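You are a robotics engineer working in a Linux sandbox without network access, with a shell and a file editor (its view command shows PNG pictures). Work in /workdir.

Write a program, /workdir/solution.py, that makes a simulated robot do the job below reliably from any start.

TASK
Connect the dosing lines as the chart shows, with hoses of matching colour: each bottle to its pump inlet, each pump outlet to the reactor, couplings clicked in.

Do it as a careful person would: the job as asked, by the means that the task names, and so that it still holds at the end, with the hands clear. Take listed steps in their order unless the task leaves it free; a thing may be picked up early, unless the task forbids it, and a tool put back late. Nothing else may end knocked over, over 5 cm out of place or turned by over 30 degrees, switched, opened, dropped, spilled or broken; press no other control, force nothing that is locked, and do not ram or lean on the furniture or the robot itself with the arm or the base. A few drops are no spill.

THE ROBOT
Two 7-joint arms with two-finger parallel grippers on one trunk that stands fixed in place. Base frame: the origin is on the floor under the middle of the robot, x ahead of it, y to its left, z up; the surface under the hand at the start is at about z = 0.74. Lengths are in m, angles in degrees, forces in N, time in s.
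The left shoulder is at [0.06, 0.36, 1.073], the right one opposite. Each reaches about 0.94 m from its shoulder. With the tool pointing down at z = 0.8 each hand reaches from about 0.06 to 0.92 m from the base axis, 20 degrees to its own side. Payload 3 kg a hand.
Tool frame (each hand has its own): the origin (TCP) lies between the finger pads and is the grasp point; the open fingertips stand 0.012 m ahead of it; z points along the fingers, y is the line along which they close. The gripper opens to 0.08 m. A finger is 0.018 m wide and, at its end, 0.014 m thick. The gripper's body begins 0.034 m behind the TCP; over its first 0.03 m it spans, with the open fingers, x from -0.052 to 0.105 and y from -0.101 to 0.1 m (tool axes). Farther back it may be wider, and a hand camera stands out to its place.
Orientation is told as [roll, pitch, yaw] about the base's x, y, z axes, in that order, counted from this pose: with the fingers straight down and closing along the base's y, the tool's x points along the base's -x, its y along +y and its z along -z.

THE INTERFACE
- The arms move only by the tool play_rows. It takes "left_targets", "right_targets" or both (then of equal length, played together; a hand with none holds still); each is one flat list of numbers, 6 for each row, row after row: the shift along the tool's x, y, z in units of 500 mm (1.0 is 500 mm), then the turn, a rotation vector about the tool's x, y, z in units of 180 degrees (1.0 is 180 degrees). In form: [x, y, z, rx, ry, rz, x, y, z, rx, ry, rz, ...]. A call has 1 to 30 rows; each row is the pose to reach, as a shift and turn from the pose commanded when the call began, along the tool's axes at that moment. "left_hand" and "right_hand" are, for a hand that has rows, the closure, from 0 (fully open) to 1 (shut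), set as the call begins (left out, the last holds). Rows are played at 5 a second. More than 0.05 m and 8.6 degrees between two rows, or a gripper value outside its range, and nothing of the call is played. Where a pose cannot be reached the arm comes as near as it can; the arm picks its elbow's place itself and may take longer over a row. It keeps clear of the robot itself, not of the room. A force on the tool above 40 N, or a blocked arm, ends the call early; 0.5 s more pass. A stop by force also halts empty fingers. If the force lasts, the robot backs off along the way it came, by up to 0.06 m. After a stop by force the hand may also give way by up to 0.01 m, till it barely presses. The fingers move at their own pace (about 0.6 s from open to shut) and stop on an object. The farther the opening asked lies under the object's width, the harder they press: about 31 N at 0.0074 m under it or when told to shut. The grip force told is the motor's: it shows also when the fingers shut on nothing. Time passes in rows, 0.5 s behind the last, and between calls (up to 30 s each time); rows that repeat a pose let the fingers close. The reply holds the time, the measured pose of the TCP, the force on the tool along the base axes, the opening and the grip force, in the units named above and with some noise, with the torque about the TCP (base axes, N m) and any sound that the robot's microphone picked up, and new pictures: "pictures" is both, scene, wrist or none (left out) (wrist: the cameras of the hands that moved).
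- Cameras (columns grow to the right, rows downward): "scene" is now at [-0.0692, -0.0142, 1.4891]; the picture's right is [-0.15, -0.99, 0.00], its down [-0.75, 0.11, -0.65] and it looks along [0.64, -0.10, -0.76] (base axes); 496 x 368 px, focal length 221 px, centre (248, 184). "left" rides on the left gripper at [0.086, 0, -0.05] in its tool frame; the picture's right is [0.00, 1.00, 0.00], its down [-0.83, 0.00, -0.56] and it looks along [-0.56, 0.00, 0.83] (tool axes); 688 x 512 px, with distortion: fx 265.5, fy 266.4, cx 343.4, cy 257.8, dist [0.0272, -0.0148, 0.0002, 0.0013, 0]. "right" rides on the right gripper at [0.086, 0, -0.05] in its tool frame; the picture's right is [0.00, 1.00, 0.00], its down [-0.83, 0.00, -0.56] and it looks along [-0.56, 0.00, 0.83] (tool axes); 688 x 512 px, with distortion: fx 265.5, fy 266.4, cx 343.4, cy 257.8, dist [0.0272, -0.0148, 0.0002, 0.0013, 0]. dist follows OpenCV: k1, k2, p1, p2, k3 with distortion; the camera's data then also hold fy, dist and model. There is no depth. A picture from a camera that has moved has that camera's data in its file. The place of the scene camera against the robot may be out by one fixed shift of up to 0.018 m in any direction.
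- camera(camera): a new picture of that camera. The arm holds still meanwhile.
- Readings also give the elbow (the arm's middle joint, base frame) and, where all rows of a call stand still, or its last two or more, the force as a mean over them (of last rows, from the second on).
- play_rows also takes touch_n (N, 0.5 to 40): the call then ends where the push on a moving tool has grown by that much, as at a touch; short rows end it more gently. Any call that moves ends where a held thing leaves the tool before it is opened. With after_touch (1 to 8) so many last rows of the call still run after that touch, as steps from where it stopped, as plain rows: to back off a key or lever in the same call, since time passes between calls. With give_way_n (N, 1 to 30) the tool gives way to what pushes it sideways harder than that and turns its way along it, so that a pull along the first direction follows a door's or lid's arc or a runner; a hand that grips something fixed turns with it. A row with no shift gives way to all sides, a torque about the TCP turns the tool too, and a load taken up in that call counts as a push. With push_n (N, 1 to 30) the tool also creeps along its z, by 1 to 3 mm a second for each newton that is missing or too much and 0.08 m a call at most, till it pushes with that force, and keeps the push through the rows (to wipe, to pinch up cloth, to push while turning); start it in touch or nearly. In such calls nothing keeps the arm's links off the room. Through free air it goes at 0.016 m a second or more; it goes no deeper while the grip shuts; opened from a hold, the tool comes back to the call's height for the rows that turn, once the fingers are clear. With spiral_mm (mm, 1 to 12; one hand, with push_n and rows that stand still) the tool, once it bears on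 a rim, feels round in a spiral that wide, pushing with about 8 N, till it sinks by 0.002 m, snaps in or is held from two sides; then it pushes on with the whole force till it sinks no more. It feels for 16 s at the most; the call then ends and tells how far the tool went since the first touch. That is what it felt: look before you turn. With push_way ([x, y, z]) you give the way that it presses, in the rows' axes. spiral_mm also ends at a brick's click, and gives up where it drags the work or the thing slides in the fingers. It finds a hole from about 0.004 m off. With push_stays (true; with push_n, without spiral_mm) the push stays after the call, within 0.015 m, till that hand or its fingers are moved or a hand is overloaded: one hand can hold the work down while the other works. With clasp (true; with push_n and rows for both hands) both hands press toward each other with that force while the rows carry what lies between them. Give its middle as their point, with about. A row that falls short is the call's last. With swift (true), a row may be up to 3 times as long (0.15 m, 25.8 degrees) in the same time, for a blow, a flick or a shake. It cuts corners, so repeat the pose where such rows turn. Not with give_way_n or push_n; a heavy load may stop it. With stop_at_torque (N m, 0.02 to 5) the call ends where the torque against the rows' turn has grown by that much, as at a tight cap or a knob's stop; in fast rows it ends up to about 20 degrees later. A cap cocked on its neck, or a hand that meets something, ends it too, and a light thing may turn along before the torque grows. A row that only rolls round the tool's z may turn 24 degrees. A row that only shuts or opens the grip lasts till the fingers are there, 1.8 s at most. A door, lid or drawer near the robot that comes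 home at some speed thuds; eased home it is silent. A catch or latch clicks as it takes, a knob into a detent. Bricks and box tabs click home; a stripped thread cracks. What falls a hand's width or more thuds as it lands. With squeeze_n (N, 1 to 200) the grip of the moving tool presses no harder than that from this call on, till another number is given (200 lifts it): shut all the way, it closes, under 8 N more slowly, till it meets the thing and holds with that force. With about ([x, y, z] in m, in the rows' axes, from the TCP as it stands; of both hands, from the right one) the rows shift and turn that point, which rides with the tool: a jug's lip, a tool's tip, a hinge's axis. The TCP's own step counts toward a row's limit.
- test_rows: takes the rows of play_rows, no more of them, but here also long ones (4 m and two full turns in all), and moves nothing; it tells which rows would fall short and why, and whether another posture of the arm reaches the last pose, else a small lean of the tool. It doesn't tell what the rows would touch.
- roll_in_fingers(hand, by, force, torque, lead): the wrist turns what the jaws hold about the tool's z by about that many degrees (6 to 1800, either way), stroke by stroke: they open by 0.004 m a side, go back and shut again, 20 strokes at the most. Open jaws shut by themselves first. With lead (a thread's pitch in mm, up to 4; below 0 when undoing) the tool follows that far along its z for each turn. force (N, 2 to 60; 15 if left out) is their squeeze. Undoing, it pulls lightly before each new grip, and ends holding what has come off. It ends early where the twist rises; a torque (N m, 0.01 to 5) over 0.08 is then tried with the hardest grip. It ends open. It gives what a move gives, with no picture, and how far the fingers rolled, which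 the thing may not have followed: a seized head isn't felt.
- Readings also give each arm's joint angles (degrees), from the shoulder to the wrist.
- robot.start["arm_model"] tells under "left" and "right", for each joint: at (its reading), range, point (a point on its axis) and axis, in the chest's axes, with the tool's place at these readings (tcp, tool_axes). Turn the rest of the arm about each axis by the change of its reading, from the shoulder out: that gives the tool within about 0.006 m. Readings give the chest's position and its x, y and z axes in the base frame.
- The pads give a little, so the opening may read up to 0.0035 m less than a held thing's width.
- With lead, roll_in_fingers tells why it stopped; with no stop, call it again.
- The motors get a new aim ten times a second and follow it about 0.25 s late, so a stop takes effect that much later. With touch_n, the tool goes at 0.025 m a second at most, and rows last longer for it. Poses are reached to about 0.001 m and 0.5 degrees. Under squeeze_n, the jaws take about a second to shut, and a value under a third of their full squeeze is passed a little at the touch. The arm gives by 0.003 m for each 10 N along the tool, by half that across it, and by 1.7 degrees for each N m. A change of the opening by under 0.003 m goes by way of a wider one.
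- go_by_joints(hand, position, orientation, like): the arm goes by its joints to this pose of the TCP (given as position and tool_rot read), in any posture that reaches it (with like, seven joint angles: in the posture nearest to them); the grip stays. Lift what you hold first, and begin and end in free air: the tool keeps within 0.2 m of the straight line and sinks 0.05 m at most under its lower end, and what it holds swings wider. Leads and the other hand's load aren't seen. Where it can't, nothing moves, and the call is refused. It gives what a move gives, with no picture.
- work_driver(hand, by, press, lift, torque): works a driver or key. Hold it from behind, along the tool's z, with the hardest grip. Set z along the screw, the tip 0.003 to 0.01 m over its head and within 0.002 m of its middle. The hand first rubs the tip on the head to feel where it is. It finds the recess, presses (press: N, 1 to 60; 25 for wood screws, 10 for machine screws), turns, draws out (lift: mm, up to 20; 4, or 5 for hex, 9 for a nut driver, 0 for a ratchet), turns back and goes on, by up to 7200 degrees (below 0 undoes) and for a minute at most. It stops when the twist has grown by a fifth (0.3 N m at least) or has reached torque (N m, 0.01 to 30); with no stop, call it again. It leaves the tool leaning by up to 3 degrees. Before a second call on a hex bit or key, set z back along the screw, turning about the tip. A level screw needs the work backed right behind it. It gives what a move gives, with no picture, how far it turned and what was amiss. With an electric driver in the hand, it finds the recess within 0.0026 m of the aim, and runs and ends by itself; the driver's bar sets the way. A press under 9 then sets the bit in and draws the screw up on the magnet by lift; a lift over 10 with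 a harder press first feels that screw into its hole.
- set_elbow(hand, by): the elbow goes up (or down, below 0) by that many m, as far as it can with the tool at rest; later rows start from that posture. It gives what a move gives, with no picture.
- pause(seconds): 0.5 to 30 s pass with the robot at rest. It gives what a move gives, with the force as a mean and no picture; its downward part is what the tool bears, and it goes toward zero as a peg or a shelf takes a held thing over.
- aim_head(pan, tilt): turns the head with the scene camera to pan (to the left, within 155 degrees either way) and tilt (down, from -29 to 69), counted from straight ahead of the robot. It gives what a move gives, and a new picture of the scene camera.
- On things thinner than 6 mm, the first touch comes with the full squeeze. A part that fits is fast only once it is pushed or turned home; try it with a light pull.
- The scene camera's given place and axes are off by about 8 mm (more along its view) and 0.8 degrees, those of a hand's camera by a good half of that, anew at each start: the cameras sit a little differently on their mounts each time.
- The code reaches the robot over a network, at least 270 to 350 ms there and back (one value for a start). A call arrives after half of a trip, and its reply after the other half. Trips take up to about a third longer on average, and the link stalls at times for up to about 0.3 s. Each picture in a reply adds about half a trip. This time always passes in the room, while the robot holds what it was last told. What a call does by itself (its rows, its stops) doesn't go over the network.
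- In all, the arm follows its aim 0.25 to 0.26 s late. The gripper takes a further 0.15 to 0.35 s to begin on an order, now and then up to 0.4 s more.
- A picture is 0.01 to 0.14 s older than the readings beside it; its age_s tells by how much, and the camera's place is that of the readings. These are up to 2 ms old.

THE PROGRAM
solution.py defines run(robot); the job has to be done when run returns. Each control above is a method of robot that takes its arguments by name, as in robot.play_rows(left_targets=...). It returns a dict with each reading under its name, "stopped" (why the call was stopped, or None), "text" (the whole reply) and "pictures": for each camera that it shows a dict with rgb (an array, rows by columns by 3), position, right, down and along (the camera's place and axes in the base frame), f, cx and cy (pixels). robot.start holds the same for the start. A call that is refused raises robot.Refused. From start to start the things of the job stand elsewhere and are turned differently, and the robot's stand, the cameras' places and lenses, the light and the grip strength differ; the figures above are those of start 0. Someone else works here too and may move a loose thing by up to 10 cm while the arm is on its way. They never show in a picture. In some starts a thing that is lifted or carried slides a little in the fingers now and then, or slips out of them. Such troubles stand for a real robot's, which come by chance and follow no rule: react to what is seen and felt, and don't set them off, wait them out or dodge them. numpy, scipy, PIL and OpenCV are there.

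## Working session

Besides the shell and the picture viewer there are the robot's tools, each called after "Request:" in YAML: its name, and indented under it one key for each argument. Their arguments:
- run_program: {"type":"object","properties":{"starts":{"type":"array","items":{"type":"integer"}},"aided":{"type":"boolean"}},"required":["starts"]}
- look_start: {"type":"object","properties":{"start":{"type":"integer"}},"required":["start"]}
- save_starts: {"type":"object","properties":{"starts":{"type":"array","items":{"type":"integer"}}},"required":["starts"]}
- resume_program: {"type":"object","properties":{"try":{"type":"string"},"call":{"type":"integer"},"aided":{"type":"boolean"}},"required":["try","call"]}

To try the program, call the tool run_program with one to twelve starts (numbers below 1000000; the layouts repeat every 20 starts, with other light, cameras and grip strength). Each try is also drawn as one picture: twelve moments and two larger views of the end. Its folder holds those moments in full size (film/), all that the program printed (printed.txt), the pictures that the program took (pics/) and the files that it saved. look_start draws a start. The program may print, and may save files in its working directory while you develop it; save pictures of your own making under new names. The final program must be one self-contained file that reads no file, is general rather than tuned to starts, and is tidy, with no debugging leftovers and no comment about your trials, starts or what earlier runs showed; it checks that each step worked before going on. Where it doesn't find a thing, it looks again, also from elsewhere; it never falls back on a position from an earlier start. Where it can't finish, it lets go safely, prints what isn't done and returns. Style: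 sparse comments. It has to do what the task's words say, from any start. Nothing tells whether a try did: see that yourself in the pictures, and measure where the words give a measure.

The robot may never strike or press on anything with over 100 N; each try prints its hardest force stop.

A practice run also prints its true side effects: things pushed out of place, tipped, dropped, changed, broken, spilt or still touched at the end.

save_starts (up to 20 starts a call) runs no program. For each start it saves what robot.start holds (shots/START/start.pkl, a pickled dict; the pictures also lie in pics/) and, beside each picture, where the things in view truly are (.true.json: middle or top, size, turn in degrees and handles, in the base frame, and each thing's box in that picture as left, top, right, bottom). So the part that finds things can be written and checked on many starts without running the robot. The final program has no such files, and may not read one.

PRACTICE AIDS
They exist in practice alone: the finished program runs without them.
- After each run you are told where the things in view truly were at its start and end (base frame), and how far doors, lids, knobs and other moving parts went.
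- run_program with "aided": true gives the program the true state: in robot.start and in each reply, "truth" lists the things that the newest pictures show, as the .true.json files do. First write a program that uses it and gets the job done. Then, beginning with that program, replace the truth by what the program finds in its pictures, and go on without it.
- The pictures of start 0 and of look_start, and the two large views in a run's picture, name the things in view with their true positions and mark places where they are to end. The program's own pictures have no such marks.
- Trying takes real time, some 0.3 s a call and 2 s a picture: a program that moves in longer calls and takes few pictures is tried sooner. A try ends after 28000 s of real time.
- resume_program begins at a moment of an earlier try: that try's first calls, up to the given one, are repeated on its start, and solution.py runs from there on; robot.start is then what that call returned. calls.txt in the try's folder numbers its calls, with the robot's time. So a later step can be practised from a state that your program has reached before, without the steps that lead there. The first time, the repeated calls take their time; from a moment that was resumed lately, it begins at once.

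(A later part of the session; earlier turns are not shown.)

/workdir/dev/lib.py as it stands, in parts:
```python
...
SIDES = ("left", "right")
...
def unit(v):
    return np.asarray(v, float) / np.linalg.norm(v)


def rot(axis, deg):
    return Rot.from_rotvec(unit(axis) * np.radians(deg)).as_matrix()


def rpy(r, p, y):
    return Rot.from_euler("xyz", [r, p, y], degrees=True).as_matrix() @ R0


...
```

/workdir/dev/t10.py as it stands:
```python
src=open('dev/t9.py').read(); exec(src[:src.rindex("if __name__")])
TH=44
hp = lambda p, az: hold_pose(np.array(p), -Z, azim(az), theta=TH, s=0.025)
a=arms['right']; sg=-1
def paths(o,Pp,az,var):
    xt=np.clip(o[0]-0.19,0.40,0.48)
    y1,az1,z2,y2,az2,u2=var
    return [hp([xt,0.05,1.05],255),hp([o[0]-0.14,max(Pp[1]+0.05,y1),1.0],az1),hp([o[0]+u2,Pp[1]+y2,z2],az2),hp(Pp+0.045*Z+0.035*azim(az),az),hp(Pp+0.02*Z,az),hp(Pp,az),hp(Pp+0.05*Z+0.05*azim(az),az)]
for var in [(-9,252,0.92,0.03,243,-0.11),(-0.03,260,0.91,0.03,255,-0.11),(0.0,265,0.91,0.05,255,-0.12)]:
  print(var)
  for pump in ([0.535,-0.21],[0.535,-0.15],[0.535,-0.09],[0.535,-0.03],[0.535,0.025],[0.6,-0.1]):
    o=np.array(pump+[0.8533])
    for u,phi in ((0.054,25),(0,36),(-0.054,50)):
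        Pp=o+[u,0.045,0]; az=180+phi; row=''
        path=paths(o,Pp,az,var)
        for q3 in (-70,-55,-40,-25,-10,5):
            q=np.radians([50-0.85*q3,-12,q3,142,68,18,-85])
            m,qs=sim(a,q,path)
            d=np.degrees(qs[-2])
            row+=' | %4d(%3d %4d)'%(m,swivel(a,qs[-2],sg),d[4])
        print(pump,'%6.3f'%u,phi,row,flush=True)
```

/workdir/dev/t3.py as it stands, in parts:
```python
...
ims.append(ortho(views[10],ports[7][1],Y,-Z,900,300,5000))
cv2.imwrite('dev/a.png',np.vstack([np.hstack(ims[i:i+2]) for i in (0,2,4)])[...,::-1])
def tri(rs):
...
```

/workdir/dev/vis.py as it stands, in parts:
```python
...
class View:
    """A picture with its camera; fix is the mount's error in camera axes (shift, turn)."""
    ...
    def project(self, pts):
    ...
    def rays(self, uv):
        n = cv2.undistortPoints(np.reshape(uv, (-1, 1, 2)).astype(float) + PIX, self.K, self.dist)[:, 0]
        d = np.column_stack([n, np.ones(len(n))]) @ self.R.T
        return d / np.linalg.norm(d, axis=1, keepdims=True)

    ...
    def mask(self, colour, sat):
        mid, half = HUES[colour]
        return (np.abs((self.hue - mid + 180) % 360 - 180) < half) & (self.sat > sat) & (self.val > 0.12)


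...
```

```bash
cd /workdir
cat > dev/cfit.py <<'EOF'


def prism():
    """Corners of a coupling's body; z runs from its shoulder toward the tip."""
    t = np.radians(22.5 + 45 * np.arange(8))
    rings = ((0.00866, 0.0), (0.00866, -0.024), (0.0066, -0.026))
    return np.array([[r * np.cos(a), r * np.sin(a), z] for r, z in rings for a in t])


PRISM = prism()


def outline(v, blob):
    """The blob's edge, moved to the steepest change of colour, with its outward normals."""
    soft = cv2.GaussianBlur(blob.astype(np.float32), (0, 0), 1.5)
    pts = max(cv2.findContours(blob.astype(np.uint8), cv2.RETR_EXTERNAL, cv2.CHAIN_APPROX_NONE)[0], key=len)[:, 0]
    gy, gx = np.gradient(soft)
    n = -np.column_stack([gx[pts[:, 1], pts[:, 0]], gy[pts[:, 1], pts[:, 0]]])
    n /= np.maximum(np.linalg.norm(n, axis=1, keepdims=True), 1e-6)
    t = np.arange(-2.0, 3.6, 0.25)
    line = (pts[:, None] + t[:, None] * n[:, None]).astype(np.float32)
    colour = cv2.remap(v.rgb.astype(np.float32), line[..., 0], line[..., 1], cv2.INTER_CUBIC, borderMode=cv2.BORDER_REPLICATE)
    change = np.linalg.norm(np.gradient(colour, axis=1), axis=2)
    w = np.clip(change - 0.6 * change.max(1, keepdims=True), 0, None) + 1e-9
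    return pts + n * ((w @ t) / w.sum(1))[:, None]


def off_outline(v, edge, corners):
    """How far each edge point lies outside the convex outline of the corners, in pixels."""
    uv = v.project(corners)
    hull = uv[cv2.convexHull(uv.astype(np.float32), returnPoints=False)[:, 0]]
    side = np.roll(hull, -1, 0) - hull
    n = side[:, ::-1] * [1, -1] / np.maximum(np.linalg.norm(side, axis=1, keepdims=True), 1e-9)
    return (edge @ n.T - (n * hull).sum(1)).max(1)


def blobs(v, colour, point, reach):
    """Patches of the colour that could be a coupling within reach of the point, nearest first."""
    depth = max((point - v.p) @ v.R[:, 2], 0.05)
    scale = v.K[0, 0] / depth
    k = 2 * int(0.003 * scale) + 1
    m = ndimage.binary_fill_holes(v.mask(colour, 0.45)).astype(np.uint8)
    m = cv2.morphologyEx(m, cv2.MORPH_OPEN, cv2.getStructuringElement(cv2.MORPH_ELLIPSE, (k, k)))
    n, labels, stats, mids = cv2.connectedComponentsWithStats(m)
    out = []
    for i in range(1, n):
        area = stats[i, 4] / scale ** 2 / (0.0168 * 0.027)
        ray = v.rays(mids[i])[0]
        miss = np.linalg.norm(np.cross(point - v.p, ray))
        if 0.3 < area < 3 and miss < reach:
            blob = labels == i
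            out.append((miss + 0.03 * abs(np.log(area)), v.p + ray * depth / np.sqrt(area) / (ray @ v.R[:, 2]), blob))
    return [o[1:] for o in sorted(out, key=lambda o: o[0])]


def fit_coupling(sights, pose, shift, turn):
    """Pose (shoulder, axes) that fits the outlines seen, and the share of their points that agree.

    shift (m) and turn (degrees) tell how far the pose given may be out along and about its own axes.
    """
    spread = np.concatenate([np.broadcast_to(shift, 3), np.radians(np.broadcast_to(turn, 3))])

    def posed(x):
        return pose[0] + pose[1] @ (x[:3] * spread[:3]), pose[1] @ Rot.from_rotvec(x[3:6] * spread[3:]).as_matrix()

    def misses(x):
        p, A = posed(x)
        return np.concatenate([off_outline(v, edge, p + PRISM @ A.T) for v, edge in sights])

    x = np.zeros(6)
    for soft in (4.0, 0.5):
        x = least_squares(lambda x: np.concatenate([np.arctan(misses(x) / soft) * soft / 1.5, x]), x, diff_step=None, x_scale=1.0, max_nfev=40).x
    return posed(x), np.mean(np.abs(misses(x)) < 1.2)
EOF
cat > dev/t11.py <<'EOF'
for f in ('lib','vis','cfit'): exec(open('dev/%s.py'%f).read())
import time
np.set_printoptions(linewidth=200,suppress=True,precision=4)
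fix=dict(zip(SIDES,pickle.load(open('dev/cal0.pkl','rb'))[0]))
log=pickle.load(open('runs/012_start0/log.pkl','rb'))
def truth(r,colour,near):
    t=min([t for t in r['truth'] if t['name']==colour+' coupling'],key=lambda t:np.linalg.norm(np.array(t['centre'])-near))
    return np.array(t['centre']),t.get('tilt'),t['yaw']
DOWN=np.diag([1.,-1,-1])
for i0,s,colour,near in ((5,'left','blue',[.46,-.05,1.05]),(11,'right','blue',[.46,.05,1.05]),(26,'left','yellow',[.46,-.05,1.05]),(32,'right','yellow',[.46,.05,1.05]),(47,'right','yellow',[.46,.05,1.05]),(53,'left','yellow',[.46,-.05,1.05])):
    near=np.array(near); pose=(near,DOWN); print(s,colour)
    for i in range(i0,i0+4):
        r=log[i]; v=View(r['pictures'][s],fix[s]); t0=time.time()
        bl=blobs(v,colour,pose[0]+0.013*Z,0.08)
        if not bl: print('none'); continue
        p,blob=bl[0]; e=outline(v,blob)
        if i==i0+3:
            A=rpy(*r[s+'_tool_rot']); c=pose[1][:,2]; y=A[:,1]; c=unit(c-y*(c@y))
            pose,q=fit_coupling([(v,e)],(pose[0],np.column_stack([np.cross(y,c),y,c])),0.005,(2,3,2))
        else:
            pose,q=fit_coupling([(v,e)],(p-0.013*Z,DOWN),0.01,(3,3,0.01))
        T=truth(r,colour,near); c=pose[1][:,2]
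        print('  ',i,len(bl),'err',(pose[0]-0.007*c-T[0])*1000,'tilt %.1f'%np.degrees(np.arccos(-c[2])),c[:2],T[1:], 'q %.2f'%q,'t %.2f'%(time.time()-t0))
EOF
python3 dev/t11.py
```

```text
left blue
   5 1 err [  3.993  -15.2741   1.3051] tilt 0.7 [-0.0027 -0.0118] (0, -85.0) q 0.69 t 0.08
   6 1 err [ 2.7607 -9.5196  0.7592] tilt 0.3 [0.0023 0.0049] (0, -85.0) q 0.73 t 0.04
   7 1 err [  7.1568 -26.3382   6.8541] tilt 0.4 [-0.007   0.0014] (0, -85.0) q 0.56 t 0.06
   8 1 err [  5.6497 -21.6297   1.455 ] tilt 0.6 [0.0034 0.009 ] (0, -85.0) q 0.58 t 0.04
right blue
   11 1 err [ 3.5897 11.0615  2.8148] tilt 0.3 [-0.0038 -0.0038] (1, -81.0) q 0.81 t 0.04
   12 1 err [1.6876 6.544  0.802 ] tilt 1.5 [-0.0066 -0.0245] (1, -81.0) q 0.78 t 0.04
   13 1 err [ 9.464  34.3734  8.322 ] tilt 0.3 [-0.0039 -0.0029] (1, -82.0) q 0.61 t 0.05
   14 1 err [ 7.9409 28.6357 -0.5867] tilt 0.9 [-0.0079  0.0128] (2, -81.0) q 0.67 t 0.05
left yellow
   26 1 err [  4.8666 -15.4434   1.1533] tilt 0.4 [-0.0049 -0.0046] (1, -84.0) q 0.78 t 0.05
   27 1 err [  4.1102 -10.0786   1.2682] tilt 0.3 [-0.0008  0.0052] (1, -85.0) q 0.77 t 0.03
   28 1 err [ 1.9254 -5.1097  0.519 ] tilt 1.0 [-0.0129  0.0111] (1, -85.0) q 0.72 t 0.04
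   29 1 err [ 0.3355 -0.2014  0.988 ] tilt 1.0 [ 0.0065 -0.016 ] (1, -85.0) q 0.60 t 0.05
right yellow
   32 1 err [2.9635 9.0755 1.7027] tilt 0.9 [-0.0091  0.0133] (3, -87.0) q 0.90 t 0.04
   33 1 err [1.8745 5.9909 0.8927] tilt 1.2 [-0.014  -0.0145] (3, -87.0) q 0.76 t 0.04
   34 1 err [1.9052 4.6914 0.6978] tilt 2.1 [-0.0087  0.036 ] (2, -87.0) q 0.78 t 0.04
   35 1 err [0.5004 1.6923 0.5983] tilt 2.4 [-0.0041  0.0412] (3, -87.0) q 0.67 t 0.04
right yellow
   47 1 err [ 4.1156 16.5837  2.2999] tilt 0.5 [0.0021 0.0083] (1, -97.0) q 0.79 t 0.05
   48 1 err [ 4.0694 10.6174  1.2356] tilt 0.9 [ 0.0052 -0.0146] (1, -96.0) q 0.76 t 0.04
   49 1 err [1.9664 0.0105 1.4162] tilt 1.0 [0.0122 0.0136] (1, -96.0) q 0.57 t 0.06
   50 1 err [1.8279 4.7377 1.0537] tilt 0.7 [-0.0034  0.0121] (0, -96.0) q 0.69 t 0.06
left yellow
   53 1 err [ 3.1434 -7.3168  1.2223] tilt 1.2 [-0.0124 -0.0166] (3, -93.0) q 0.91 t 0.04
   54 1 err [ 2.0345 -4.319   1.0543] tilt 1.5 [-0.021   0.0163] (3, -93.0) q 0.79 t 0.04
   55 1 err [ 1.0293 -3.0015  2.5911] tilt 1.5 [-0.0154 -0.0213] (3, -93.0) q 0.81 t 0.04
   56 1 err [-0.2423  0.3662  0.601 ] tilt 2.0 [-0.0054 -0.0345] (3, -93.0) q 0.66 t 0.04
```

```bash
cd /workdir; cat > dev/t12.py <<'EOF'
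src=open('dev/t11.py').read(); exec(src[:src.index('for i0,s,colour')])
ims=[]
for i,s,colour in ((5,'left','blue'),(6,'left','blue'),(7,'left','blue'),(8,'left','blue'),(47,'right','yellow'),(48,'right','yellow'),(49,'right','yellow'),(50,'right','yellow')):
    r=log[i]; v=View(r['pictures'][s],fix[s]); T=truth(r,colour,np.array([.46,0,1.05]))
    p,blob=blobs(v,colour,T[0],0.05)[0]; e=outline(v,blob)
    uv=v.project(T[0]-0.007*Z+PRISM@(rot(Z,T[2])@DOWN).T); c=uv.mean(0).astype(int); h=56; k=4
    im=cv2.resize(v.rgb[c[1]-h:c[1]+h,c[0]-h:c[0]+h],None,fx=k,fy=k,interpolation=cv2.INTER_CUBIC)
    f=lambda q:tuple(np.round((q-c+h+0.5)*k-0.5).astype(int).tolist())
    for q in e: cv2.circle(im,f(q),1,(0,255,0),-1)
    for q in uv: cv2.circle(im,f(q),2,(255,0,255),-1)
    ims.append(im)
cv2.imwrite('dev/a.png',np.vstack([np.hstack(ims[:4]),np.hstack(ims[4:])])[...,::-1])
EOF
python3 dev/t12.py
```

```text
(no output)
```

View /workdir/dev/a.png

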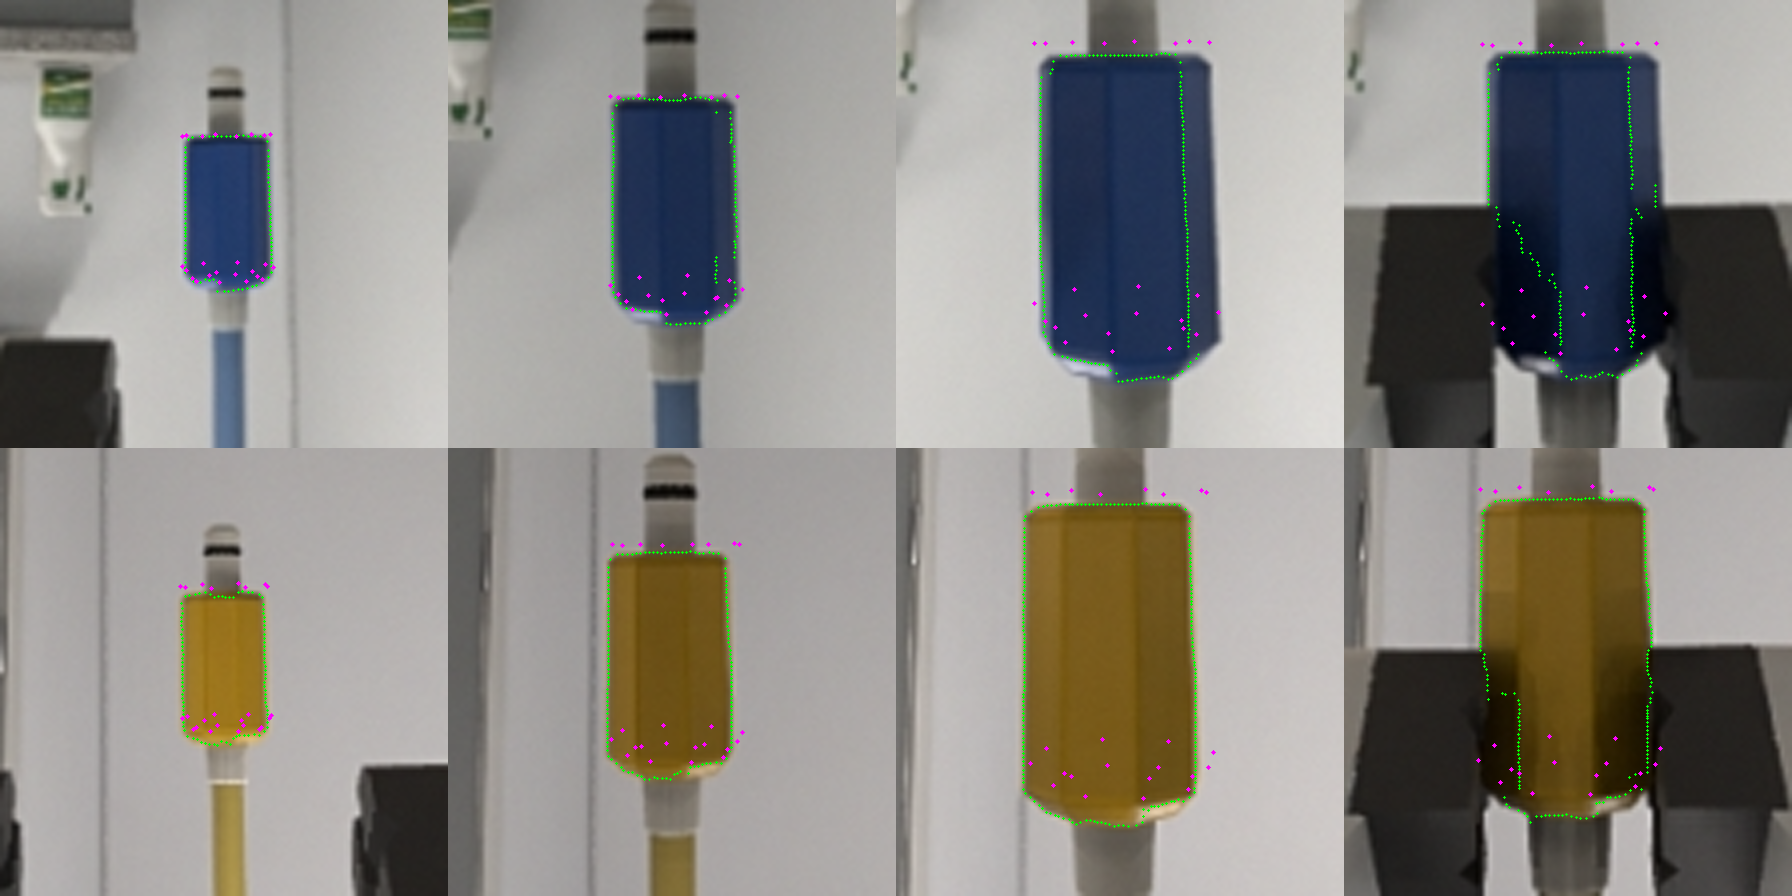

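```bash
cd /workdir; cat > dev/cfit.py <<'EOF'


def prism(r=0.00866, front=0.0, waist=0.024, rear=0.026, neck=0.0066):
    """Corners of a coupling's body; z runs from its shoulder toward the tip."""
    t = np.radians(22.5 + 45 * np.arange(8))
    return np.array([[k * np.cos(a), k * np.sin(a), -z] for k, z in ((r, front), (r, waist), (neck, rear)) for a in t])


PRISM = prism()


def outline(v, pose):
    """Corners of the body's outline in the picture, its sides and their outward normals."""
    uv = v.project(pose[0] + PRISM @ pose[1].T)
    hull = uv[cv2.convexHull(uv.astype(np.float32), returnPoints=False)[:, 0]]
    side = np.roll(hull, -1, 0) - hull
    return hull, side, side[:, ::-1] * [1, -1] / np.maximum(np.linalg.norm(side, axis=1, keepdims=True), 1e-9)


def edge_points(v, colour, pose, reach):
    """Where the colour ends, looked for across the outline: points, and the share of the outline they cover."""
    hull, side, normal = outline(v, pose)
    ends = np.concatenate([[0], np.cumsum(np.linalg.norm(side, axis=1))])
    at = np.linspace(0, ends[-1], 120, endpoint=False)
    k = np.searchsorted(ends, at, "right") - 1
    start = hull[k] + side[k] * ((at - ends[k]) / (ends[k + 1] - ends[k]))[:, None]
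    t = np.arange(-reach - 2, reach + 2.1, 0.5)
    line = (start[:, None] + t[:, None] * normal[k][:, None]).astype(np.float32)
    rgb, inside = (cv2.remap(a.astype(np.float32), line[..., 0], line[..., 1], cv2.INTER_CUBIC)
                   for a in (v.rgb, v.mask(colour, 0.3)))
    change = np.linalg.norm(np.gradient(rgb, axis=1), axis=2)
    score = change[:, 4:-4] * np.clip(inside[:, :-8], 0, 1) * np.clip(1.3 - inside[:, 8:], 0.3, 1)
    near = score.argmax(1)[:, None] + np.arange(2, 7)
    w = np.take_along_axis(change, near, 1)
    w = np.clip(w - 0.6 * w.max(1, keepdims=True), 0, None) + 1e-9
    found = score.max(1) > 5
    return (start + normal[k] * ((w * t[near]).sum(1) / w.sum(1))[:, None])[found]


def off_outline(v, pose, points):
    hull, _, normal = outline(v, pose)
    return (points @ normal.T - (normal * hull).sum(1)).max(1)


def blobs(v, colour, point, reach):
    """Middles of the patches that could be a coupling within reach of the point, likeliest first."""
    depth = max((point - v.p) @ v.R[:, 2], 0.05)
    scale = v.K[0, 0] / depth
    k = 2 * int(0.0045 * scale) + 1
    m = cv2.morphologyEx(v.mask(colour, 0.35).astype(np.uint8), cv2.MORPH_CLOSE, np.ones((3, 3)))
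    m = cv2.morphologyEx(m, cv2.MORPH_OPEN, cv2.getStructuringElement(cv2.MORPH_ELLIPSE, (k, k)))
    _, _, stats, mids = cv2.connectedComponentsWithStats(m)
    out = []
    for area, mid in zip(stats[1:, 4] / scale ** 2 / 0.00047, mids[1:]):
        ray = v.rays(mid)[0]
        miss = np.linalg.norm(np.cross(point - v.p, ray))
        if 0.3 < area < 3 and miss < reach:
            out.append((miss + 0.03 * abs(np.log(area)), v.p + ray * depth / np.sqrt(area) / (ray @ v.R[:, 2])))
    return [o[1] for o in sorted(out, key=lambda o: o[0])]


def fit_coupling(views, colour, pose, shift, turn):
    """The pose (shoulder, axes) whose outline fits the pictures, and the share of the outline that agrees.

    shift (m) and turn (degrees) tell how far the given pose may be out along and about its own axes.
    """
    spread = np.concatenate([np.broadcast_to(shift, 3), np.radians(np.broadcast_to(turn, 3))])

    def posed(x):
        return pose[0] + pose[1] @ (x[:3] * spread[:3]), pose[1] @ Rot.from_rotvec(x[3:] * spread[3:]).as_matrix()

    def misses(x):
        return np.concatenate([off_outline(v, posed(x), e) for v, e in zip(views, edges)])

    x = np.zeros(6)
    for reach, soft in ((9, 4.0), (5, 2.0), (3, 0.7), (2, 0.5)):
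        edges = [edge_points(v, colour, posed(x), reach) for v in views]
        if min(map(len, edges)) < 20:
            return pose, 0.0
        x = least_squares(lambda x: np.concatenate([np.arctan(misses(x) / soft) * soft, x]), x, max_nfev=15).x
    return posed(x), np.sum(np.abs(misses(x)) < 1) / 120 / len(views)
EOF
sed -i 's/self.val > 0.12/self.val > 0.06/' dev/vis.py
cat > dev/t13.py <<'EOF'
src=open('dev/t11.py').read(); exec(src[:src.index('for i0,s,colour')])
data=[]
for i0,s,colour in ((5,'left','blue'),(11,'right','blue'),(26,'left','yellow'),(32,'right','yellow'),(47,'right','yellow'),(53,'left','yellow')):
    for i in range(i0,i0+3):
        r=log[i]; v=View(r['pictures'][s],fix[s]); T=truth(r,colour,np.array([.46,0,1.05]))
        if T[1]>1: continue
        pose=(T[0]-0.007*Z,rot(Z,T[2])@DOWN)
        data.append((v,pose,edge_points(v,colour,pose,7)))
print(len(data))
def res(x):
    global PRISM
    PRISM=prism(*x[:5]); out=[]
    for k,(v,pose,e) in enumerate(data):
        y=x[5+5*k:10+5*k]
        out+=[np.arctan(off_outline(v,(pose[0]+y[:3],Rot.from_rotvec([y[3],y[4],0]).as_matrix()@pose[1]),e)/0.5)*0.5,y/[.0005,.0005,.0005,.015,.015]]
    return np.concatenate(out)
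s=least_squares(res,np.concatenate([[.0083,0.0005,.025,.0275,.0066],np.zeros(5*len(data))]),x_scale=1e-3,diff_step=None)
print(s.x[:5]*1000); print(s.x[5:].reshape(-1,5)[:,:3]*1000); print(np.median(np.abs(s.fun)))
EOF
python3 dev/t13.py
```

```text
12
[ 8.1672  0.8846 25.8166 27.8893  5.7089]
[[ 0.0822 -0.0396 -0.5006]
 [-0.0969 -0.0313 -0.4858]
 [ 0.1819  0.5823  0.4178]
 [ 0.0869 -0.0661  0.0163]
 [ 0.0225 -0.1019 -0.0686]
 [ 0.6321 -0.1287 -0.1691]
 [ 0.718   0.0812  0.1221]
 [ 0.8365 -0.0112 -0.0583]
 [ 0.1282  0.3866 -0.4583]
 [ 0.3382  0.0736  0.5084]
 [ 0.9462 -0.1641  0.2252]
 [ 1.1431 -0.3431  0.4267]]
0.121224869268841
```

```bash
cd /workdir; python3 - <<'EOF'
s=open('dev/cfit.py').read()
a=s.index('def prism'); b=s.index('def outline')
s=s[:a]+'''PRISM = np.array([[r * np.cos(a), r * np.sin(a), -z] for r, z in ((0.00817, 0), (0.00817, 0.025), (0.0057, 0.027))
                  for a in np.radians(22.5 + 45 * np.arange(8))])


'''+s[b:]
s=s.replace('/ 0.00047','/ 0.00043')
open('dev/cfit.py','w').write(s)
EOF
cat > dev/t14.py <<'EOF'
src=open('dev/t11.py').read(); exec(src[:src.index('for i0,s,colour')])
for i0,s,colour,near in ((5,'left','blue',[.46,-.05,1.05]),(11,'right','blue',[.46,.05,1.05]),(26,'left','yellow',[.46,-.05,1.05]),(32,'right','yellow',[.46,.05,1.05]),(47,'right','yellow',[.46,.05,1.05]),(53,'left','yellow',[.46,-.05,1.05])):
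    near=np.array(near); pose=(near,DOWN); print(s,colour)
    for i in range(i0,i0+4):
        r=log[i]; v=View(r['pictures'][s],fix[s]); t0=time.time()
        bl=blobs(v,colour,pose[0]+0.013*Z,0.08)
        if not bl: print('none'); continue
        if i==i0+3:
            A=rpy(*r[s+'_tool_rot']); c=pose[1][:,2]; y=A[:,1]; c=unit(c-y*(c@y))
            pose,q=fit_coupling([v],colour,(pose[0],np.column_stack([np.cross(y,c),y,c])),0.005,(2,2,2))
        else:
            pose,q=max((fit_coupling([v],colour,(bl[0]-0.0135*Z,rot(Z,a)@DOWN),0.01,(2,2,10)) for a in (0,15,30)),key=lambda k:k[1])
        T=truth(r,colour,near); c=pose[1][:,2]
        print('  ',i,len(bl),'err',((pose[0]-0.006*c-T[0])*1000).round(1),'tilt %.1f'%np.degrees(np.arccos(-c[2])),c[:2],T[1:],'roll %.0f'%((np.degrees(np.arctan2(pose[1][1,0],pose[1][0,0]))-T[2]+22.5)%45-22.5), 'q %.2f'%q,'t %.2f'%(time.time()-t0))
EOF
python3 dev/t14.py
```

```text
left blue
   5 1 err [ 0.3 -0.9 -0.6] tilt 0.6 [ 0.0001 -0.0108] (0, -85.0) roll -1 q 0.95 t 0.15
   6 1 err [ 0.   0.1 -0.6] tilt 0.7 [ 0.002  -0.0112] (0, -85.0) roll -20 q 0.94 t 0.17
   7 1 err [-0.2  1.6  0.1] tilt 1.1 [ 0.0031 -0.0188] (0, -85.0) roll -6 q 0.92 t 0.16
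   8 1 err [ 0.3  1.3 -0.2] tilt 1.1 [ 0.0049 -0.0187] (0, -85.0) roll 10 q 0.57 t 0.06
right blue
   11 1 err [ 0.1 -0.  -0.1] tilt 0.2 [-0.0036 -0.0013] (1, -81.0) roll -7 q 1.00 t 0.15
   12 1 err [-0.  -0.4 -0.2] tilt 0.4 [-0.0024  0.0067] (1, -81.0) roll 1 q 0.98 t 0.19
   13 1 err [ 0.8  0.1 -0.2] tilt 1.0 [-0.0057  0.0158] (1, -82.0) roll -2 q 0.89 t 0.19
   14 1 err [ 0.9  1.  -0.6] tilt 0.9 [0.0016 0.0155] (2, -81.0) roll 21 q 0.46 t 0.07
left yellow
   26 1 err [ 1.1 -1.   0.1] tilt 0.3 [-0.006  -0.0006] (1, -84.0) roll 1 q 0.96 t 0.15
   27 1 err [ 1.1 -0.  -0.2] tilt 0.5 [ 0.0027 -0.0077] (1, -85.0) roll 22 q 0.97 t 0.13
   28 1 err [-0.3  1.7 -0.8] tilt 0.5 [-0.0061 -0.0058] (1, -85.0) roll -6 q 0.82 t 0.16
   29 1 err [-0.2  2.2 -0.1] tilt 1.1 [ 0.0022 -0.0199] (1, -85.0) roll 10 q 0.64 t 0.06
right yellow
   32 1 err [ 0.5 -0.2 -0.2] tilt 1.2 [-0.02    0.0018] (3, -87.0) roll 16 q 0.98 t 0.13
   33 1 err [ 0.2 -0.4 -0.1] tilt 0.8 [-0.0099  0.0104] (3, -87.0) roll 1 q 1.00 t 0.17
   34 1 err [ 0.6 -0.2 -0.3] tilt 1.2 [-0.0144  0.0141] (2, -87.0) roll 2 q 0.97 t 0.17
   35 1 err [ 0.3 -0.4 -0.4] tilt 1.2 [-0.0045  0.0207] (3, -87.0) roll -18 q 0.72 t 0.06
right yellow
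   47 1 err [0.9 1.7 0.5] tilt 0.1 [-0.0011  0.0007] (1, -97.0) roll -11 q 0.97 t 0.12
   48 1 err [1.4 0.3 0.2] tilt 0.4 [ 0.0045 -0.0064] (1, -96.0) roll -18 q 0.97 t 0.13
   49 1 err [ 1.2 -0.2  0.3] tilt 0.5 [0.0065 0.0051] (1, -96.0) roll -0 q 0.97 t 0.15
   50 1 err [ 0.4 -0.2  0.1] tilt 0.9 [ 0.0155 -0.0012] (0, -96.0) roll -8 q 0.88 t 0.06
left yellow
   53 1 err [ 0.5  1.4 -0.7] tilt 0.9 [-0.0158  0.0001] (3, -93.0) roll -11 q 0.97 t 0.18
   54 1 err [ 0.3  1.4 -0.5] tilt 1.4 [-0.0088 -0.0235] (3, -93.0) roll -0 q 0.98 t 0.17
   55 1 err [-0.7  2.2 -0.5] tilt 1.5 [-0.0161 -0.021 ] (3, -93.0) roll -3 q 0.99 t 0.16
   56 1 err [-0.3  1.6 -0.5] tilt 1.2 [-0.0126 -0.0174] (3, -93.0) roll 18 q 0.71 t 0.06
```

```bash
cd /workdir
cat > dev/t15.py <<'EOF'
for f in ('lib','vis','cfit'): exec(open('dev/%s.py'%f).read())
import json,glob
np.set_printoptions(linewidth=220,suppress=True,precision=2)
L,C,lay=pickle.load(open('dev/layouts.pkl','rb'))
def col(v,pts):
    uv=np.round(v.project(pts)).astype(int); ok=(uv[:,0]>3)&(uv[:,0]<684)&(uv[:,1]>3)&(uv[:,1]<500); uv=uv[ok]
    return v.rgb[uv[:,1],uv[:,0]].astype(float)
def hs(c):
    h=cv2.cvtColor(np.float32(c).reshape(1,1,3)/255,cv2.COLOR_RGB2HSV)[0,0]; return '%3d/%.2f/%.2f'%tuple(h)
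for i in range(20):
    s=pickle.load(open('shots/%d/start.pkl'%i,'rb')); o=lay[i][0]
    for cam in SIDES[i%2:i%2+1]:
        v=View(s['pictures'][cam]); row=''; sg=1 if cam=='left' else -1
        for colour in COLOURS:
            best=None
            for h in lay[i][1]:
                if h['name']!=colour+' hose' or sg*(h['centre'][1]-o[1])<0: continue
                a,b=np.array(h['corners'][0]),np.array(h['corners'][2]); pts=a+np.linspace(.15,.85,30)[:,None]*(b-a)-0.004*Z
                cs=[col(v,pts+[dx,0,0]) for dx in np.arange(-.012,.012,.001)]; cs=[np.median(c,0) for c in cs if len(c)>8]
                if len(cs)<20: continue
                k={'red':lambda c:c[0]/c[1],'yellow':lambda c:c[1]/c[2],'blue':lambda c:c[2]/c[0]}[colour]
                best=max(cs,key=k); mat=np.median(cs,0)
            row+=' %s %s'%(colour[0],hs(best) if best is not None else '   -         ')
        tab=col(v,np.array([[o[0]+u,o[1]+sg*0.33,0.74] for u in np.linspace(-.05,.1,20)]))
        print(i,cam[0],row,'mat',hs(mat),'table',hs(np.median(tab,0)))
EOF
python3 dev/t15.py 2>&1 | grep -v Warn
```

```text
0 l  r   9/0.47/0.76 y  47/0.49/0.85 b 212/0.32/0.81 mat 207/0.08/0.51 table  39/0.22/0.72
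1 r  r    -          y    -          b    -          mat 207/0.08/0.51 table  37/0.24/0.48
2 l  r    -          y    -          b    -          mat 207/0.08/0.51 table  36/0.28/0.80
3 r  r   5/0.38/0.64 y  50/0.45/0.66 b 215/0.40/0.54 mat 216/0.16/0.39 table  43/0.13/0.54
4 l  r    -          y  49/0.51/0.72 b 211/0.35/0.63 mat 201/0.09/0.39 table  42/0.21/0.60
5 r  r    -          y    -          b    -          mat 201/0.09/0.39 table  45/0.14/0.57
6 l  r    -          y    -          b    -          mat 201/0.09/0.39 table  34/0.16/0.71
7 r  r 359/0.36/0.63 y  48/0.43/0.65 b 217/0.41/0.70 mat 221/0.20/0.48 table  28/0.10/0.65
8 l  r   7/0.41/0.66 y  49/0.42/0.71 b 212/0.33/0.66 mat 206/0.14/0.46 table  41/0.17/0.69
9 r  r   6/0.44/0.52 y    -          b    -          mat 208/0.06/0.36 table  39/0.17/0.58
10 l  r    -          y    -          b    -          mat 208/0.06/0.36 table  40/0.22/0.59
11 r  r   8/0.49/0.62 y    -          b    -          mat   8/0.06/0.43 table  32/0.25/0.68
12 l  r    -          y    -          b    -          mat   8/0.06/0.43 table  33/0.20/0.61
13 r  r    -          y    -          b    -          mat   8/0.06/0.43 table  44/0.15/0.61
14 l  r   4/0.37/0.53 y  58/0.40/0.63 b 213/0.44/0.57 mat 209/0.24/0.45 table  74/0.07/0.57
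15 r  r    -          y    -          b    -          mat 209/0.24/0.45 table  34/0.24/0.58
16 l  r    -          y    -          b 215/0.44/0.54 mat 215/0.19/0.35 table  46/0.11/0.50
17 r  r   8/0.42/0.64 y  48/0.48/0.71 b 213/0.34/0.56 mat 203/0.10/0.41 table  42/0.20/0.60
18 l  r    -          y    -          b    -          mat 203/0.10/0.41 table  31/0.26/0.63
19 r  r   5/0.37/0.57 y  52/0.46/0.57 b 213/0.40/0.55 mat 209/0.17/0.37 table  49/0.14/0.51
```

```bash
mkdir -p /workdir/src; cd /workdir/src; cat > a_geo.py <<'EOF'
"""Connects the dosing lines: every bottle to its pump inlet, every pump outlet to the reactor.

One hand lifts a hose by its tube, the hands take its two couplings as they dangle, and each
plugs its end in. The pump's rows are done from the back to the front.
"""
import cv2
import numpy as np
from scipy import ndimage
from scipy.optimize import least_squares
from scipy.sparse.csgraph import connected_components, dijkstra
from scipy.spatial import cKDTree
from scipy.spatial.transform import Rotation

SIDES = ("left", "right")
OTHER = {"left": "right", "right": "left"}
SIGN = {"left": 1, "right": -1}
X, Y, Z = np.eye(3)
TOOL_DOWN = np.diag([-1.0, 1.0, -1.0])

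SURFACE = 0.74
PORT_HEIGHT = 0.1133
TUBE = 0.31
COUPLING = 0.035
NOSE = 0.015
BODY = np.array([[r * np.cos(a), r * np.sin(a), -z] for r, z in ((0.00817, 0), (0.00817, 0.025), (0.0057, 0.027))
                 for a in np.radians(22.5 + 45 * np.arange(8))])

# A coupling is held aslant: steeper, the hand meets the hose; flatter, its camera meets the pump.
SLANT = 44.0
GRIP_BACK = 0.0245
GRIP_OUT = 0.008


class Trouble(Exception):
    """A step did not go as planned."""


def unit(v):
    return np.asarray(v, float) / np.linalg.norm(v)


def turn(axis, degrees):
    return Rotation.from_rotvec(unit(axis) * np.radians(degrees)).as_matrix()


def rotvec(matrix):
    return Rotation.from_matrix(matrix).as_rotvec()


def heading(azimuth):
    return np.array([np.cos(np.radians(azimuth)), np.sin(np.radians(azimuth)), 0.0])


def mirrored(side, azimuth):
    """An azimuth given for the left hand, as it is for this hand."""
    return azimuth if side == "left" else 360 - azimuth


def axes(azimuth, lean):
    """Tool axes with the camera toward the azimuth and the wrist leaning that way."""
    return turn(Z, azimuth - 180) @ turn(Y, -lean) @ TOOL_DOWN


def shifted(pose, by):
    return pose[0] + by, pose[1]


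def steps(a, b, step, angle):
    return int(max(np.linalg.norm(b[0] - a[0]) / step, np.degrees(np.linalg.norm(rotvec(a[1].T @ b[1]))) / angle)) + 1


def between(a, b, n):
    """n even steps from one pose to another."""
    t = np.arange(1, n + 1)[:, None] / n
    return list(zip(a[0] + t * (b[0] - a[0]), a[1] @ Rotation.from_rotvec(t * rotvec(a[1].T @ b[1])).as_matrix()))


def hold_pose(shoulder, azimuth, axis=-Z):
    """Tool pose that grips a coupling from the azimuth; the axis points toward the coupling's tip."""
    out = unit(heading(azimuth) - axis * (heading(azimuth) @ axis))
    c, s = np.cos(np.radians(SLANT)), np.sin(np.radians(SLANT))
    x, z = s * axis + c * out, c * axis - s * out
    return shoulder - GRIP_BACK * axis + GRIP_OUT * out, np.column_stack([x, np.cross(z, x), z])


def view_pose(target, azimuth, lean, distance):
    tool = axes(azimuth, lean)
    return target - tool @ (distance * np.array([-0.56, 0, 0.83]) + [0.086, 0, -0.05]), tool


HAND = [(np.array(middle), np.array(half), turn(Y, tilt)) for middle, half, tilt in (
    ((0, 0, -0.047), (0.020, 0.100, 0.013), 0),
    ((0, 0, -0.085), (0.032, 0.102, 0.025), 0),
    ((0, 0, -0.190), (0.055, 0.055, 0.080), 0),
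    ((-0.042, 0, -0.075), (0.011, 0.035, 0.028), 0),
    ((0.060, 0, -0.080), (0.030, 0.008, 0.008), 0),
    ((0.095, 0, -0.070), (0.0125, 0.021, 0.0125), -34))]


def clearance(pose, points):
    """Distance of each point from the hand's body, camera and wrist; below zero inside them."""
    local = (points - pose[0]) @ pose[1]
    best = np.full(len(points), np.inf)
    for middle, half, frame in HAND:
        d = np.abs((local - middle) @ frame) - half
        best = np.minimum(best, np.linalg.norm(np.maximum(d, 0), axis=1) + np.minimum(d.max(1), 0))
    return best
EOF
cat > b_see.py <<'EOF'


# Per colour: hue, its tolerance, and the mix of log channels in which a tube stands out, with the least contrast.
COLOURS = {"red": (0, 18, (1, -1, 0), 0.22),
           "yellow": (50, 16, (0.5, 0.5, -1), 0.22),
           "blue": (216, 16, (-1, 0, 1), 0.14)}


class View:
    """A picture with its camera; fix is the error of the mount in the camera's axes (shift, turn)."""

    def __init__(self, picture, fix):
        self.rgb = np.asarray(picture["rgb"])
        self.lens = np.array([[picture["f"], 0, picture["cx"] - 0.5],
                              [0, picture.get("fy", picture["f"]), picture["cy"] - 0.5], [0, 0, 1.0]])
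        self.dist = np.array(picture.get("dist", np.zeros(5)), float)
        told = np.column_stack([picture["right"], picture["down"], picture["along"]])
        self.told = np.array(picture["position"], float), Rotation.from_matrix(told).as_matrix()
        self.mount(fix)
        self.hue, self.sat, self.val = cv2.split(cv2.cvtColor(self.rgb.astype(np.float32) / 255, cv2.COLOR_RGB2HSV))

    def mount(self, fix):
        self.place = self.told[0] + self.told[1] @ fix[:3]
        self.axes = self.told[1] @ Rotation.from_rotvec(fix[3:]).as_matrix()

    def project(self, points):
        c = (np.atleast_2d(points) - self.place) @ self.axes
        x, y = (c[:, :2] / np.maximum(c[:, 2:], 1e-3)).T
        k1, k2, p1, p2, k3 = self.dist
        r2 = np.minimum(x * x + y * y, 3.0)
        gain = 1 + r2 * (k1 + r2 * (k2 + r2 * k3))
        u = x * gain + 2 * p1 * x * y + p2 * (r2 + 2 * x * x)
        v = y * gain + p1 * (r2 + 2 * y * y) + 2 * p2 * x * y
        return np.column_stack([u, v]) * np.diag(self.lens)[:2] + self.lens[:2, 2]

    def rays(self, pixels):
        flat = cv2.undistortPoints(np.reshape(pixels, (-1, 1, 2)).astype(float), self.lens, self.dist)[:, 0]
        d = np.column_stack([flat, np.ones(len(flat))]) @ self.axes.T
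        return d / np.linalg.norm(d, axis=1, keepdims=True)

    def on_level(self, pixels, z):
        d = self.rays(pixels)
        return self.place + d * ((z - self.place[2]) / np.minimum(d[:, 2:], -1e-3))

    def mask(self, colour, saturation):
        hue, tolerance = COLOURS[colour][:2]
        return (np.abs((self.hue - hue + 180) % 360 - 180) < tolerance) & (self.sat > saturation) & (self.val > 0.06)

    def hose_mask(self, colour):
        mix, least = COLOURS[colour][2:]
        tint = np.log(cv2.GaussianBlur(self.rgb.astype(np.float32), (0, 0), 0.7) + 4) @ np.float32(mix)
        ground = cv2.medianBlur(np.clip(tint * 100 + 128, 0, 255).astype(np.uint8), 61) / 100 - 1.28
        return self.mask(colour, 0.55) | self.mask(colour, 0.3 if colour == "yellow" else 0.22) & (tint - ground > least)


def find_bores(view):
    """Grey spots that are wholly ringed by one of the colours, as (colour, pixel)."""
    found = []
    chroma = view.sat * view.val
    for colour in COLOURS:
        collar = view.mask(colour, 0.5) & (view.val > 0.12)
        holes, _ = ndimage.label(ndimage.binary_fill_holes(collar) & ~collar)
        for i, box in enumerate(ndimage.find_objects(holes)):
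            box = tuple(slice(max(s.start - 4, 0), s.stop + 4) for s in box)
            hole = holes[box] == i + 1
            if hole.sum() < 6 or view.sat[box][hole].min() > 0.38:
                continue
            wide = ndimage.binary_dilation(hole, iterations=2)
            ring = np.median(chroma[box][wide & ~ndimage.binary_dilation(hole)])
            weight = np.clip((0.8 - chroma[box] / ring) / 0.5, 0, 1) * wide
            if weight.sum() >= 4:
                row, column = ndimage.center_of_mass(weight)
                found.append((colour, np.array([column + box[1].start, row + box[0].start])))
    return found


def adjust(sights):
    """The ports as (colour, point) and each hand camera's fix, from sights (side, view, bores)."""
    ports = []
    for k, (_, view, bores) in enumerate(sights):
        for colour, pixel in bores:
            point = view.on_level(pixel, SURFACE + PORT_HEIGHT)[0]
            same = [p for p in ports if p[0] == colour and np.linalg.norm(p[1] - point) < 0.03]
            if same:
                same[0][2][k] = pixel
            else:
                ports.append((colour, point, {k: pixel}))
    ports = [p for p in ports if len(p[2]) >= 3]
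    if not ports:
        return [], {}
    seen = np.array([[k in p[2] for p in ports] for k in range(len(sights))])
    pixels = np.array([[p[2].get(k, (0, 0)) for p in ports] for k in range(len(sights))])

    def misses(x):
        for side, view, _ in sights:
            view.mount(x[:6] if side == "left" else x[6:12])
        return (np.array([view.project(x[12:].reshape(-1, 3)) for _, view, _ in sights]) - pixels) * seen[..., None]

    usual = np.tile([0.005] * 3 + [0.01] * 3, 2)
    x = np.concatenate([np.zeros(12)] + [p[1] for p in ports])
    x = least_squares(lambda x: np.concatenate([misses(x).ravel() / 0.3, x[:12] / usual]), x, loss="soft_l1", x_scale=0.001).x
    agree = ((np.linalg.norm(misses(x), axis=2) < 1.5) & seen).sum(0)
    points = x[12:].reshape(-1, 3)
    good = (agree >= 3) & (np.abs(points[:, 2] - np.median(points[:, 2])) < 0.01)
    return [(p[0], point) for p, point, ok in zip(ports, points, good) if ok], dict(zip(SIDES, x[:12].reshape(2, 6)))


def outline(view, pose):
    """Corners of a coupling's outline in the picture, its sides and their outward normals."""
    pixels = view.project(pose[0] + BODY @ pose[1].T)
    hull = pixels[cv2.convexHull(pixels.astype(np.float32), returnPoints=False)[:, 0]]
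    side = np.roll(hull, -1, 0) - hull
    return hull, side, side[:, ::-1] * [1, -1] / np.maximum(np.linalg.norm(side, axis=1, keepdims=True), 1e-9)


def edge_points(view, mask, pose, reach, count=120):
    """Where the colour ends, looked for across the outline."""
    hull, side, normal = outline(view, pose)
    ends = np.concatenate([[0], np.cumsum(np.linalg.norm(side, axis=1))])
    at = np.linspace(0, ends[-1], count, endpoint=False)
    k = np.minimum(np.searchsorted(ends, at, "right") - 1, len(side) - 1)
    start = hull[k] + side[k] * ((at - ends[k]) / np.maximum(ends[k + 1] - ends[k], 1e-9))[:, None]
    t = np.arange(-reach - 2, reach + 2.1, 0.5)
    line = (start[:, None] + t[:, None] * normal[k][:, None]).astype(np.float32)
    rgb, inside = (cv2.remap(a.astype(np.float32), line[..., 0], line[..., 1], cv2.INTER_CUBIC) for a in (view.rgb, mask))
    change = np.linalg.norm(np.gradient(rgb, axis=1), axis=2)
    score = change[:, 4:-4] * np.clip(inside[:, :-8], 0, 1) * np.clip(1.3 - inside[:, 8:], 0.3, 1)
    near = score.argmax(1)[:, None] + np.arange(2, 7)
    weight = np.take_along_axis(change, near, 1)
    weight = np.clip(weight - 0.6 * weight.max(1, keepdims=True), 0, None) + 1e-9
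    return (start + normal[k] * ((weight * t[near]).sum(1) / weight.sum(1))[:, None])[score.max(1) > 5]


def fit_coupling(views, colour, guess, shift, tilt):
    """The pose (shoulder, axes) that fits the pictures, and the share of its outline that agrees with them.

    shift (m) and tilt (degrees) tell how far the guess may be out.
    """
    spread = np.array([shift] * 3 + [np.radians(tilt)] * 2 + [0.17])
    masks = [view.mask(colour, 0.3) for view in views]

    def fit(frame):
        def posed(x):
            return guess[0] + x[:3] * spread[:3], frame @ Rotation.from_rotvec(x[3:] * spread[3:]).as_matrix()

        def misses(x):
            outlines = [outline(view, posed(x)) for view in views]
            return np.concatenate([(e @ normal.T - (normal * hull).sum(1)).max(1)
                                   for e, (hull, _, normal) in zip(edges, outlines)])

        x = np.zeros(6)
        for reach, soft in ((9, 4.0), (5, 2.0), (3, 0.7), (2, 0.5)):
            edges = [edge_points(view, mask, posed(x), reach) for view, mask in zip(views, masks)]
            if min(map(len, edges)) < 20:
                return guess, 0.0
            x = least_squares(lambda x: np.concatenate([np.arctan(misses(x) / soft) * soft, x]), x, max_nfev=15).x
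        return posed(x), np.clip(1 - (misses(x) / 1.5) ** 2, 0, None).sum() / 120 / len(views)

    return max((fit(guess[1] @ turn(Z, roll)) for roll in (0, 15, 30)), key=lambda f: f[1])


def find_coupling(view, colour, guess, reach):
    """The best fit of a coupling that points about as guessed and lies within reach of the guess."""
    half = guess[1][:, 2] * BODY[:, 2].min() / 2
    middle = guess[0] + half
    depth = max((middle - view.place) @ view.axes[:, 2], 0.05)
    scale = view.lens[0, 0] / depth
    size = 2 * int(0.004 * scale) + 1
    mask = cv2.morphologyEx(view.mask(colour, 0.35).astype(np.uint8), cv2.MORPH_CLOSE, np.ones((3, 3)))
    mask = cv2.morphologyEx(mask, cv2.MORPH_OPEN, cv2.getStructuringElement(cv2.MORPH_ELLIPSE, (size, size)))
    _, _, stats, pixels = cv2.connectedComponentsWithStats(mask)
    starts = []
    for area, pixel in zip(stats[1:, 4] / scale ** 2 / 0.00043, pixels[1:]):
        ray = view.rays(pixel)[0]
        starts.append(view.place + ray * depth / np.sqrt(area) / (ray @ view.axes[:, 2]) - half)
    starts = sorted(starts, key=lambda p: np.linalg.norm(p - guess[0]))[:3]
    starts = [p for p in starts if np.linalg.norm(p - guess[0]) < reach + 0.02] + [guess[0]]
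    fits = [fit_coupling([view], colour, (p, guess[1]), 0.01, 3.5) for p in starts]
    return max([f for f in fits if np.linalg.norm(f[0][0] - guess[0]) < reach] + [(guess, 0.0)], key=lambda f: f[1])


def strands(points, cell=0.003, gap=0.016):
    """Centre lines, in steps of 5 mm, that start at a coupling of a hose in this cloud of points."""
    if len(points) < 30:
        return []
    cells = np.unique(np.round(points / cell), axis=0) * cell
    tree = cKDTree(cells)
    graph = tree.sparse_distance_matrix(tree, gap).tocsr()
    _, labels = connected_components(graph, directed=False)
    lines = []
    for label in np.flatnonzero(np.bincount(labels) >= 30):
        part = np.flatnonzero(labels == label)
        there = dijkstra(graph, False, part[0])[part]
        there = dijkstra(graph, False, part[there.argmax()])[part]
        back = dijkstra(graph, False, part[there.argmax()])[part]
        length = there.max()
        if length < 0.13:
            continue
        at = np.arange(0, length, 0.005)
        weight = np.exp(-0.5 * ((at[:, None] - there) / 0.004) ** 2) * (there + back < length + 0.012)
        line, bulk = weight @ cells[part] / weight.sum(1, keepdims=True), weight.sum(1)
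        for way in (1, -1):
            if bulk[::way][1:5].mean() > 1.35 * np.median(bulk[::way][9:25]):
                lines.append(line[::way])
    return lines
EOF
cat > ../dev/t16.py <<'EOF'
for f in ('a_geo','b_see'): exec(open('src/%s.py'%f).read())
import pickle,time,itertools
np.set_printoptions(linewidth=220,suppress=True,precision=2)
log=pickle.load(open('runs/006_start0/log.pkl','rb'))
S=[(c,View(p,np.zeros(6))) for r in log for c,p in r['pictures'].items() if c!='scene']
S=[(c,v,find_bores(v)) for c,v in S]
print([(c,len(b)) for c,v,b in S])
def run(idx):
    for c,v,b in S: v.mount(np.zeros(6))
    t=time.time(); ports,fix=adjust([S[i] for i in idx])
    ports.sort(key=lambda p:(p[0],p[1][1]))
    pt=np.array([0,0.022,0.095])
    return np.array([p[1] for p in ports]),np.array([fix[s][:3]+np.cross(fix[s][3:],pt) for s in SIDES]),time.time()-t
P0,F0,t=run(range(len(S))); print(len(P0),F0*1000,t)
Ls=[i for i in range(2,len(S)) if S[i][0]=='left']; Rs=[i for i in range(2,len(S)) if S[i][0]=='right']
for sub in list(itertools.combinations(range(5),4))+list(itertools.combinations(range(5),3)):
    P,F,t=run([Ls[k] for k in sub]+[Rs[k] for k in sub])
    print(sub,len(P),((P-P0).mean(0)*1000) if len(P)==12 else None,((F-F0)*1000).ravel())
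EOF
cd ..; python3 dev/t16.py
```

```text
[('right', 8), ('left', 5), ('left', 10), ('left', 6), ('left', 11), ('left', 3), ('left', 9), ('right', 12), ('right', 7), ('right', 11), ('right', 5), ('right', 10)]
12 [[-4.63 -2.91 -0.94]
 [-0.01  0.87 -0.78]] 0.3601844310760498
(0, 1, 2, 3) 12 [ 0.08 -0.01  1.09] [ 0.5   0.59 -0.95  0.38  1.   -0.89]
(0, 1, 2, 4) 12 [-0.07 -0.02  0.14] [-0.15 -0.14  0.21  0.02 -0.18  0.13]
(0, 1, 3, 4) 12 [-0.07  0.04 -0.02] [-0.21  0.27  0.27  0.01 -0.77  0.16]
(0, 2, 3, 4) 12 [-0.01 -0.06 -0.23] [ 0.11  0.09  0.23 -0.14  0.24  0.26]
(1, 2, 3, 4) 12 [-0.06 -0.09 -0.01] [-0.32  0.08  1.49  0.05 -0.24  1.16]
(0, 1, 2) 12 [0.13 0.03 2.  ] [ 0.32  1.37 -3.06  0.13  1.86 -2.96]
(0, 1, 3) 10 None [ 0.54 -0.71  3.64  0.7  -0.81  3.72]
(0, 1, 4) 12 [-0.08  0.05  0.09] [-0.24  0.24 -0.17 -0.03 -0.71 -0.27]
(0, 2, 3) 12 [ 0.13 -0.01  0.42] [ 0.7   1.07 -2.09  0.58  0.85 -2.01]
(0, 2, 4) 12 [-0.07 -0.16 -0.16] [-0.13 -0.81 -2.06 -0.33  0.64 -1.8 ]
(0, 3, 4) 12 [-0.14  0.18 -0.1 ] [-0.21  0.24  1.09 -0.6  -0.39  1.16]
(1, 2, 3) 10 None [0.98 0.52 3.19 0.76 0.77 3.25]
(1, 2, 4) 12 [-0.14 -0.04  0.23] [-0.39 -0.2  -0.75  0.05 -0.28 -1.02]
(1, 3, 4) 9 None [ 0.33 -0.08  1.32 -0.35 -0.85  1.99]
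(2, 3, 4) 11 None [-0.21  0.03  0.18 -0.63  0.61 -0.22]
```

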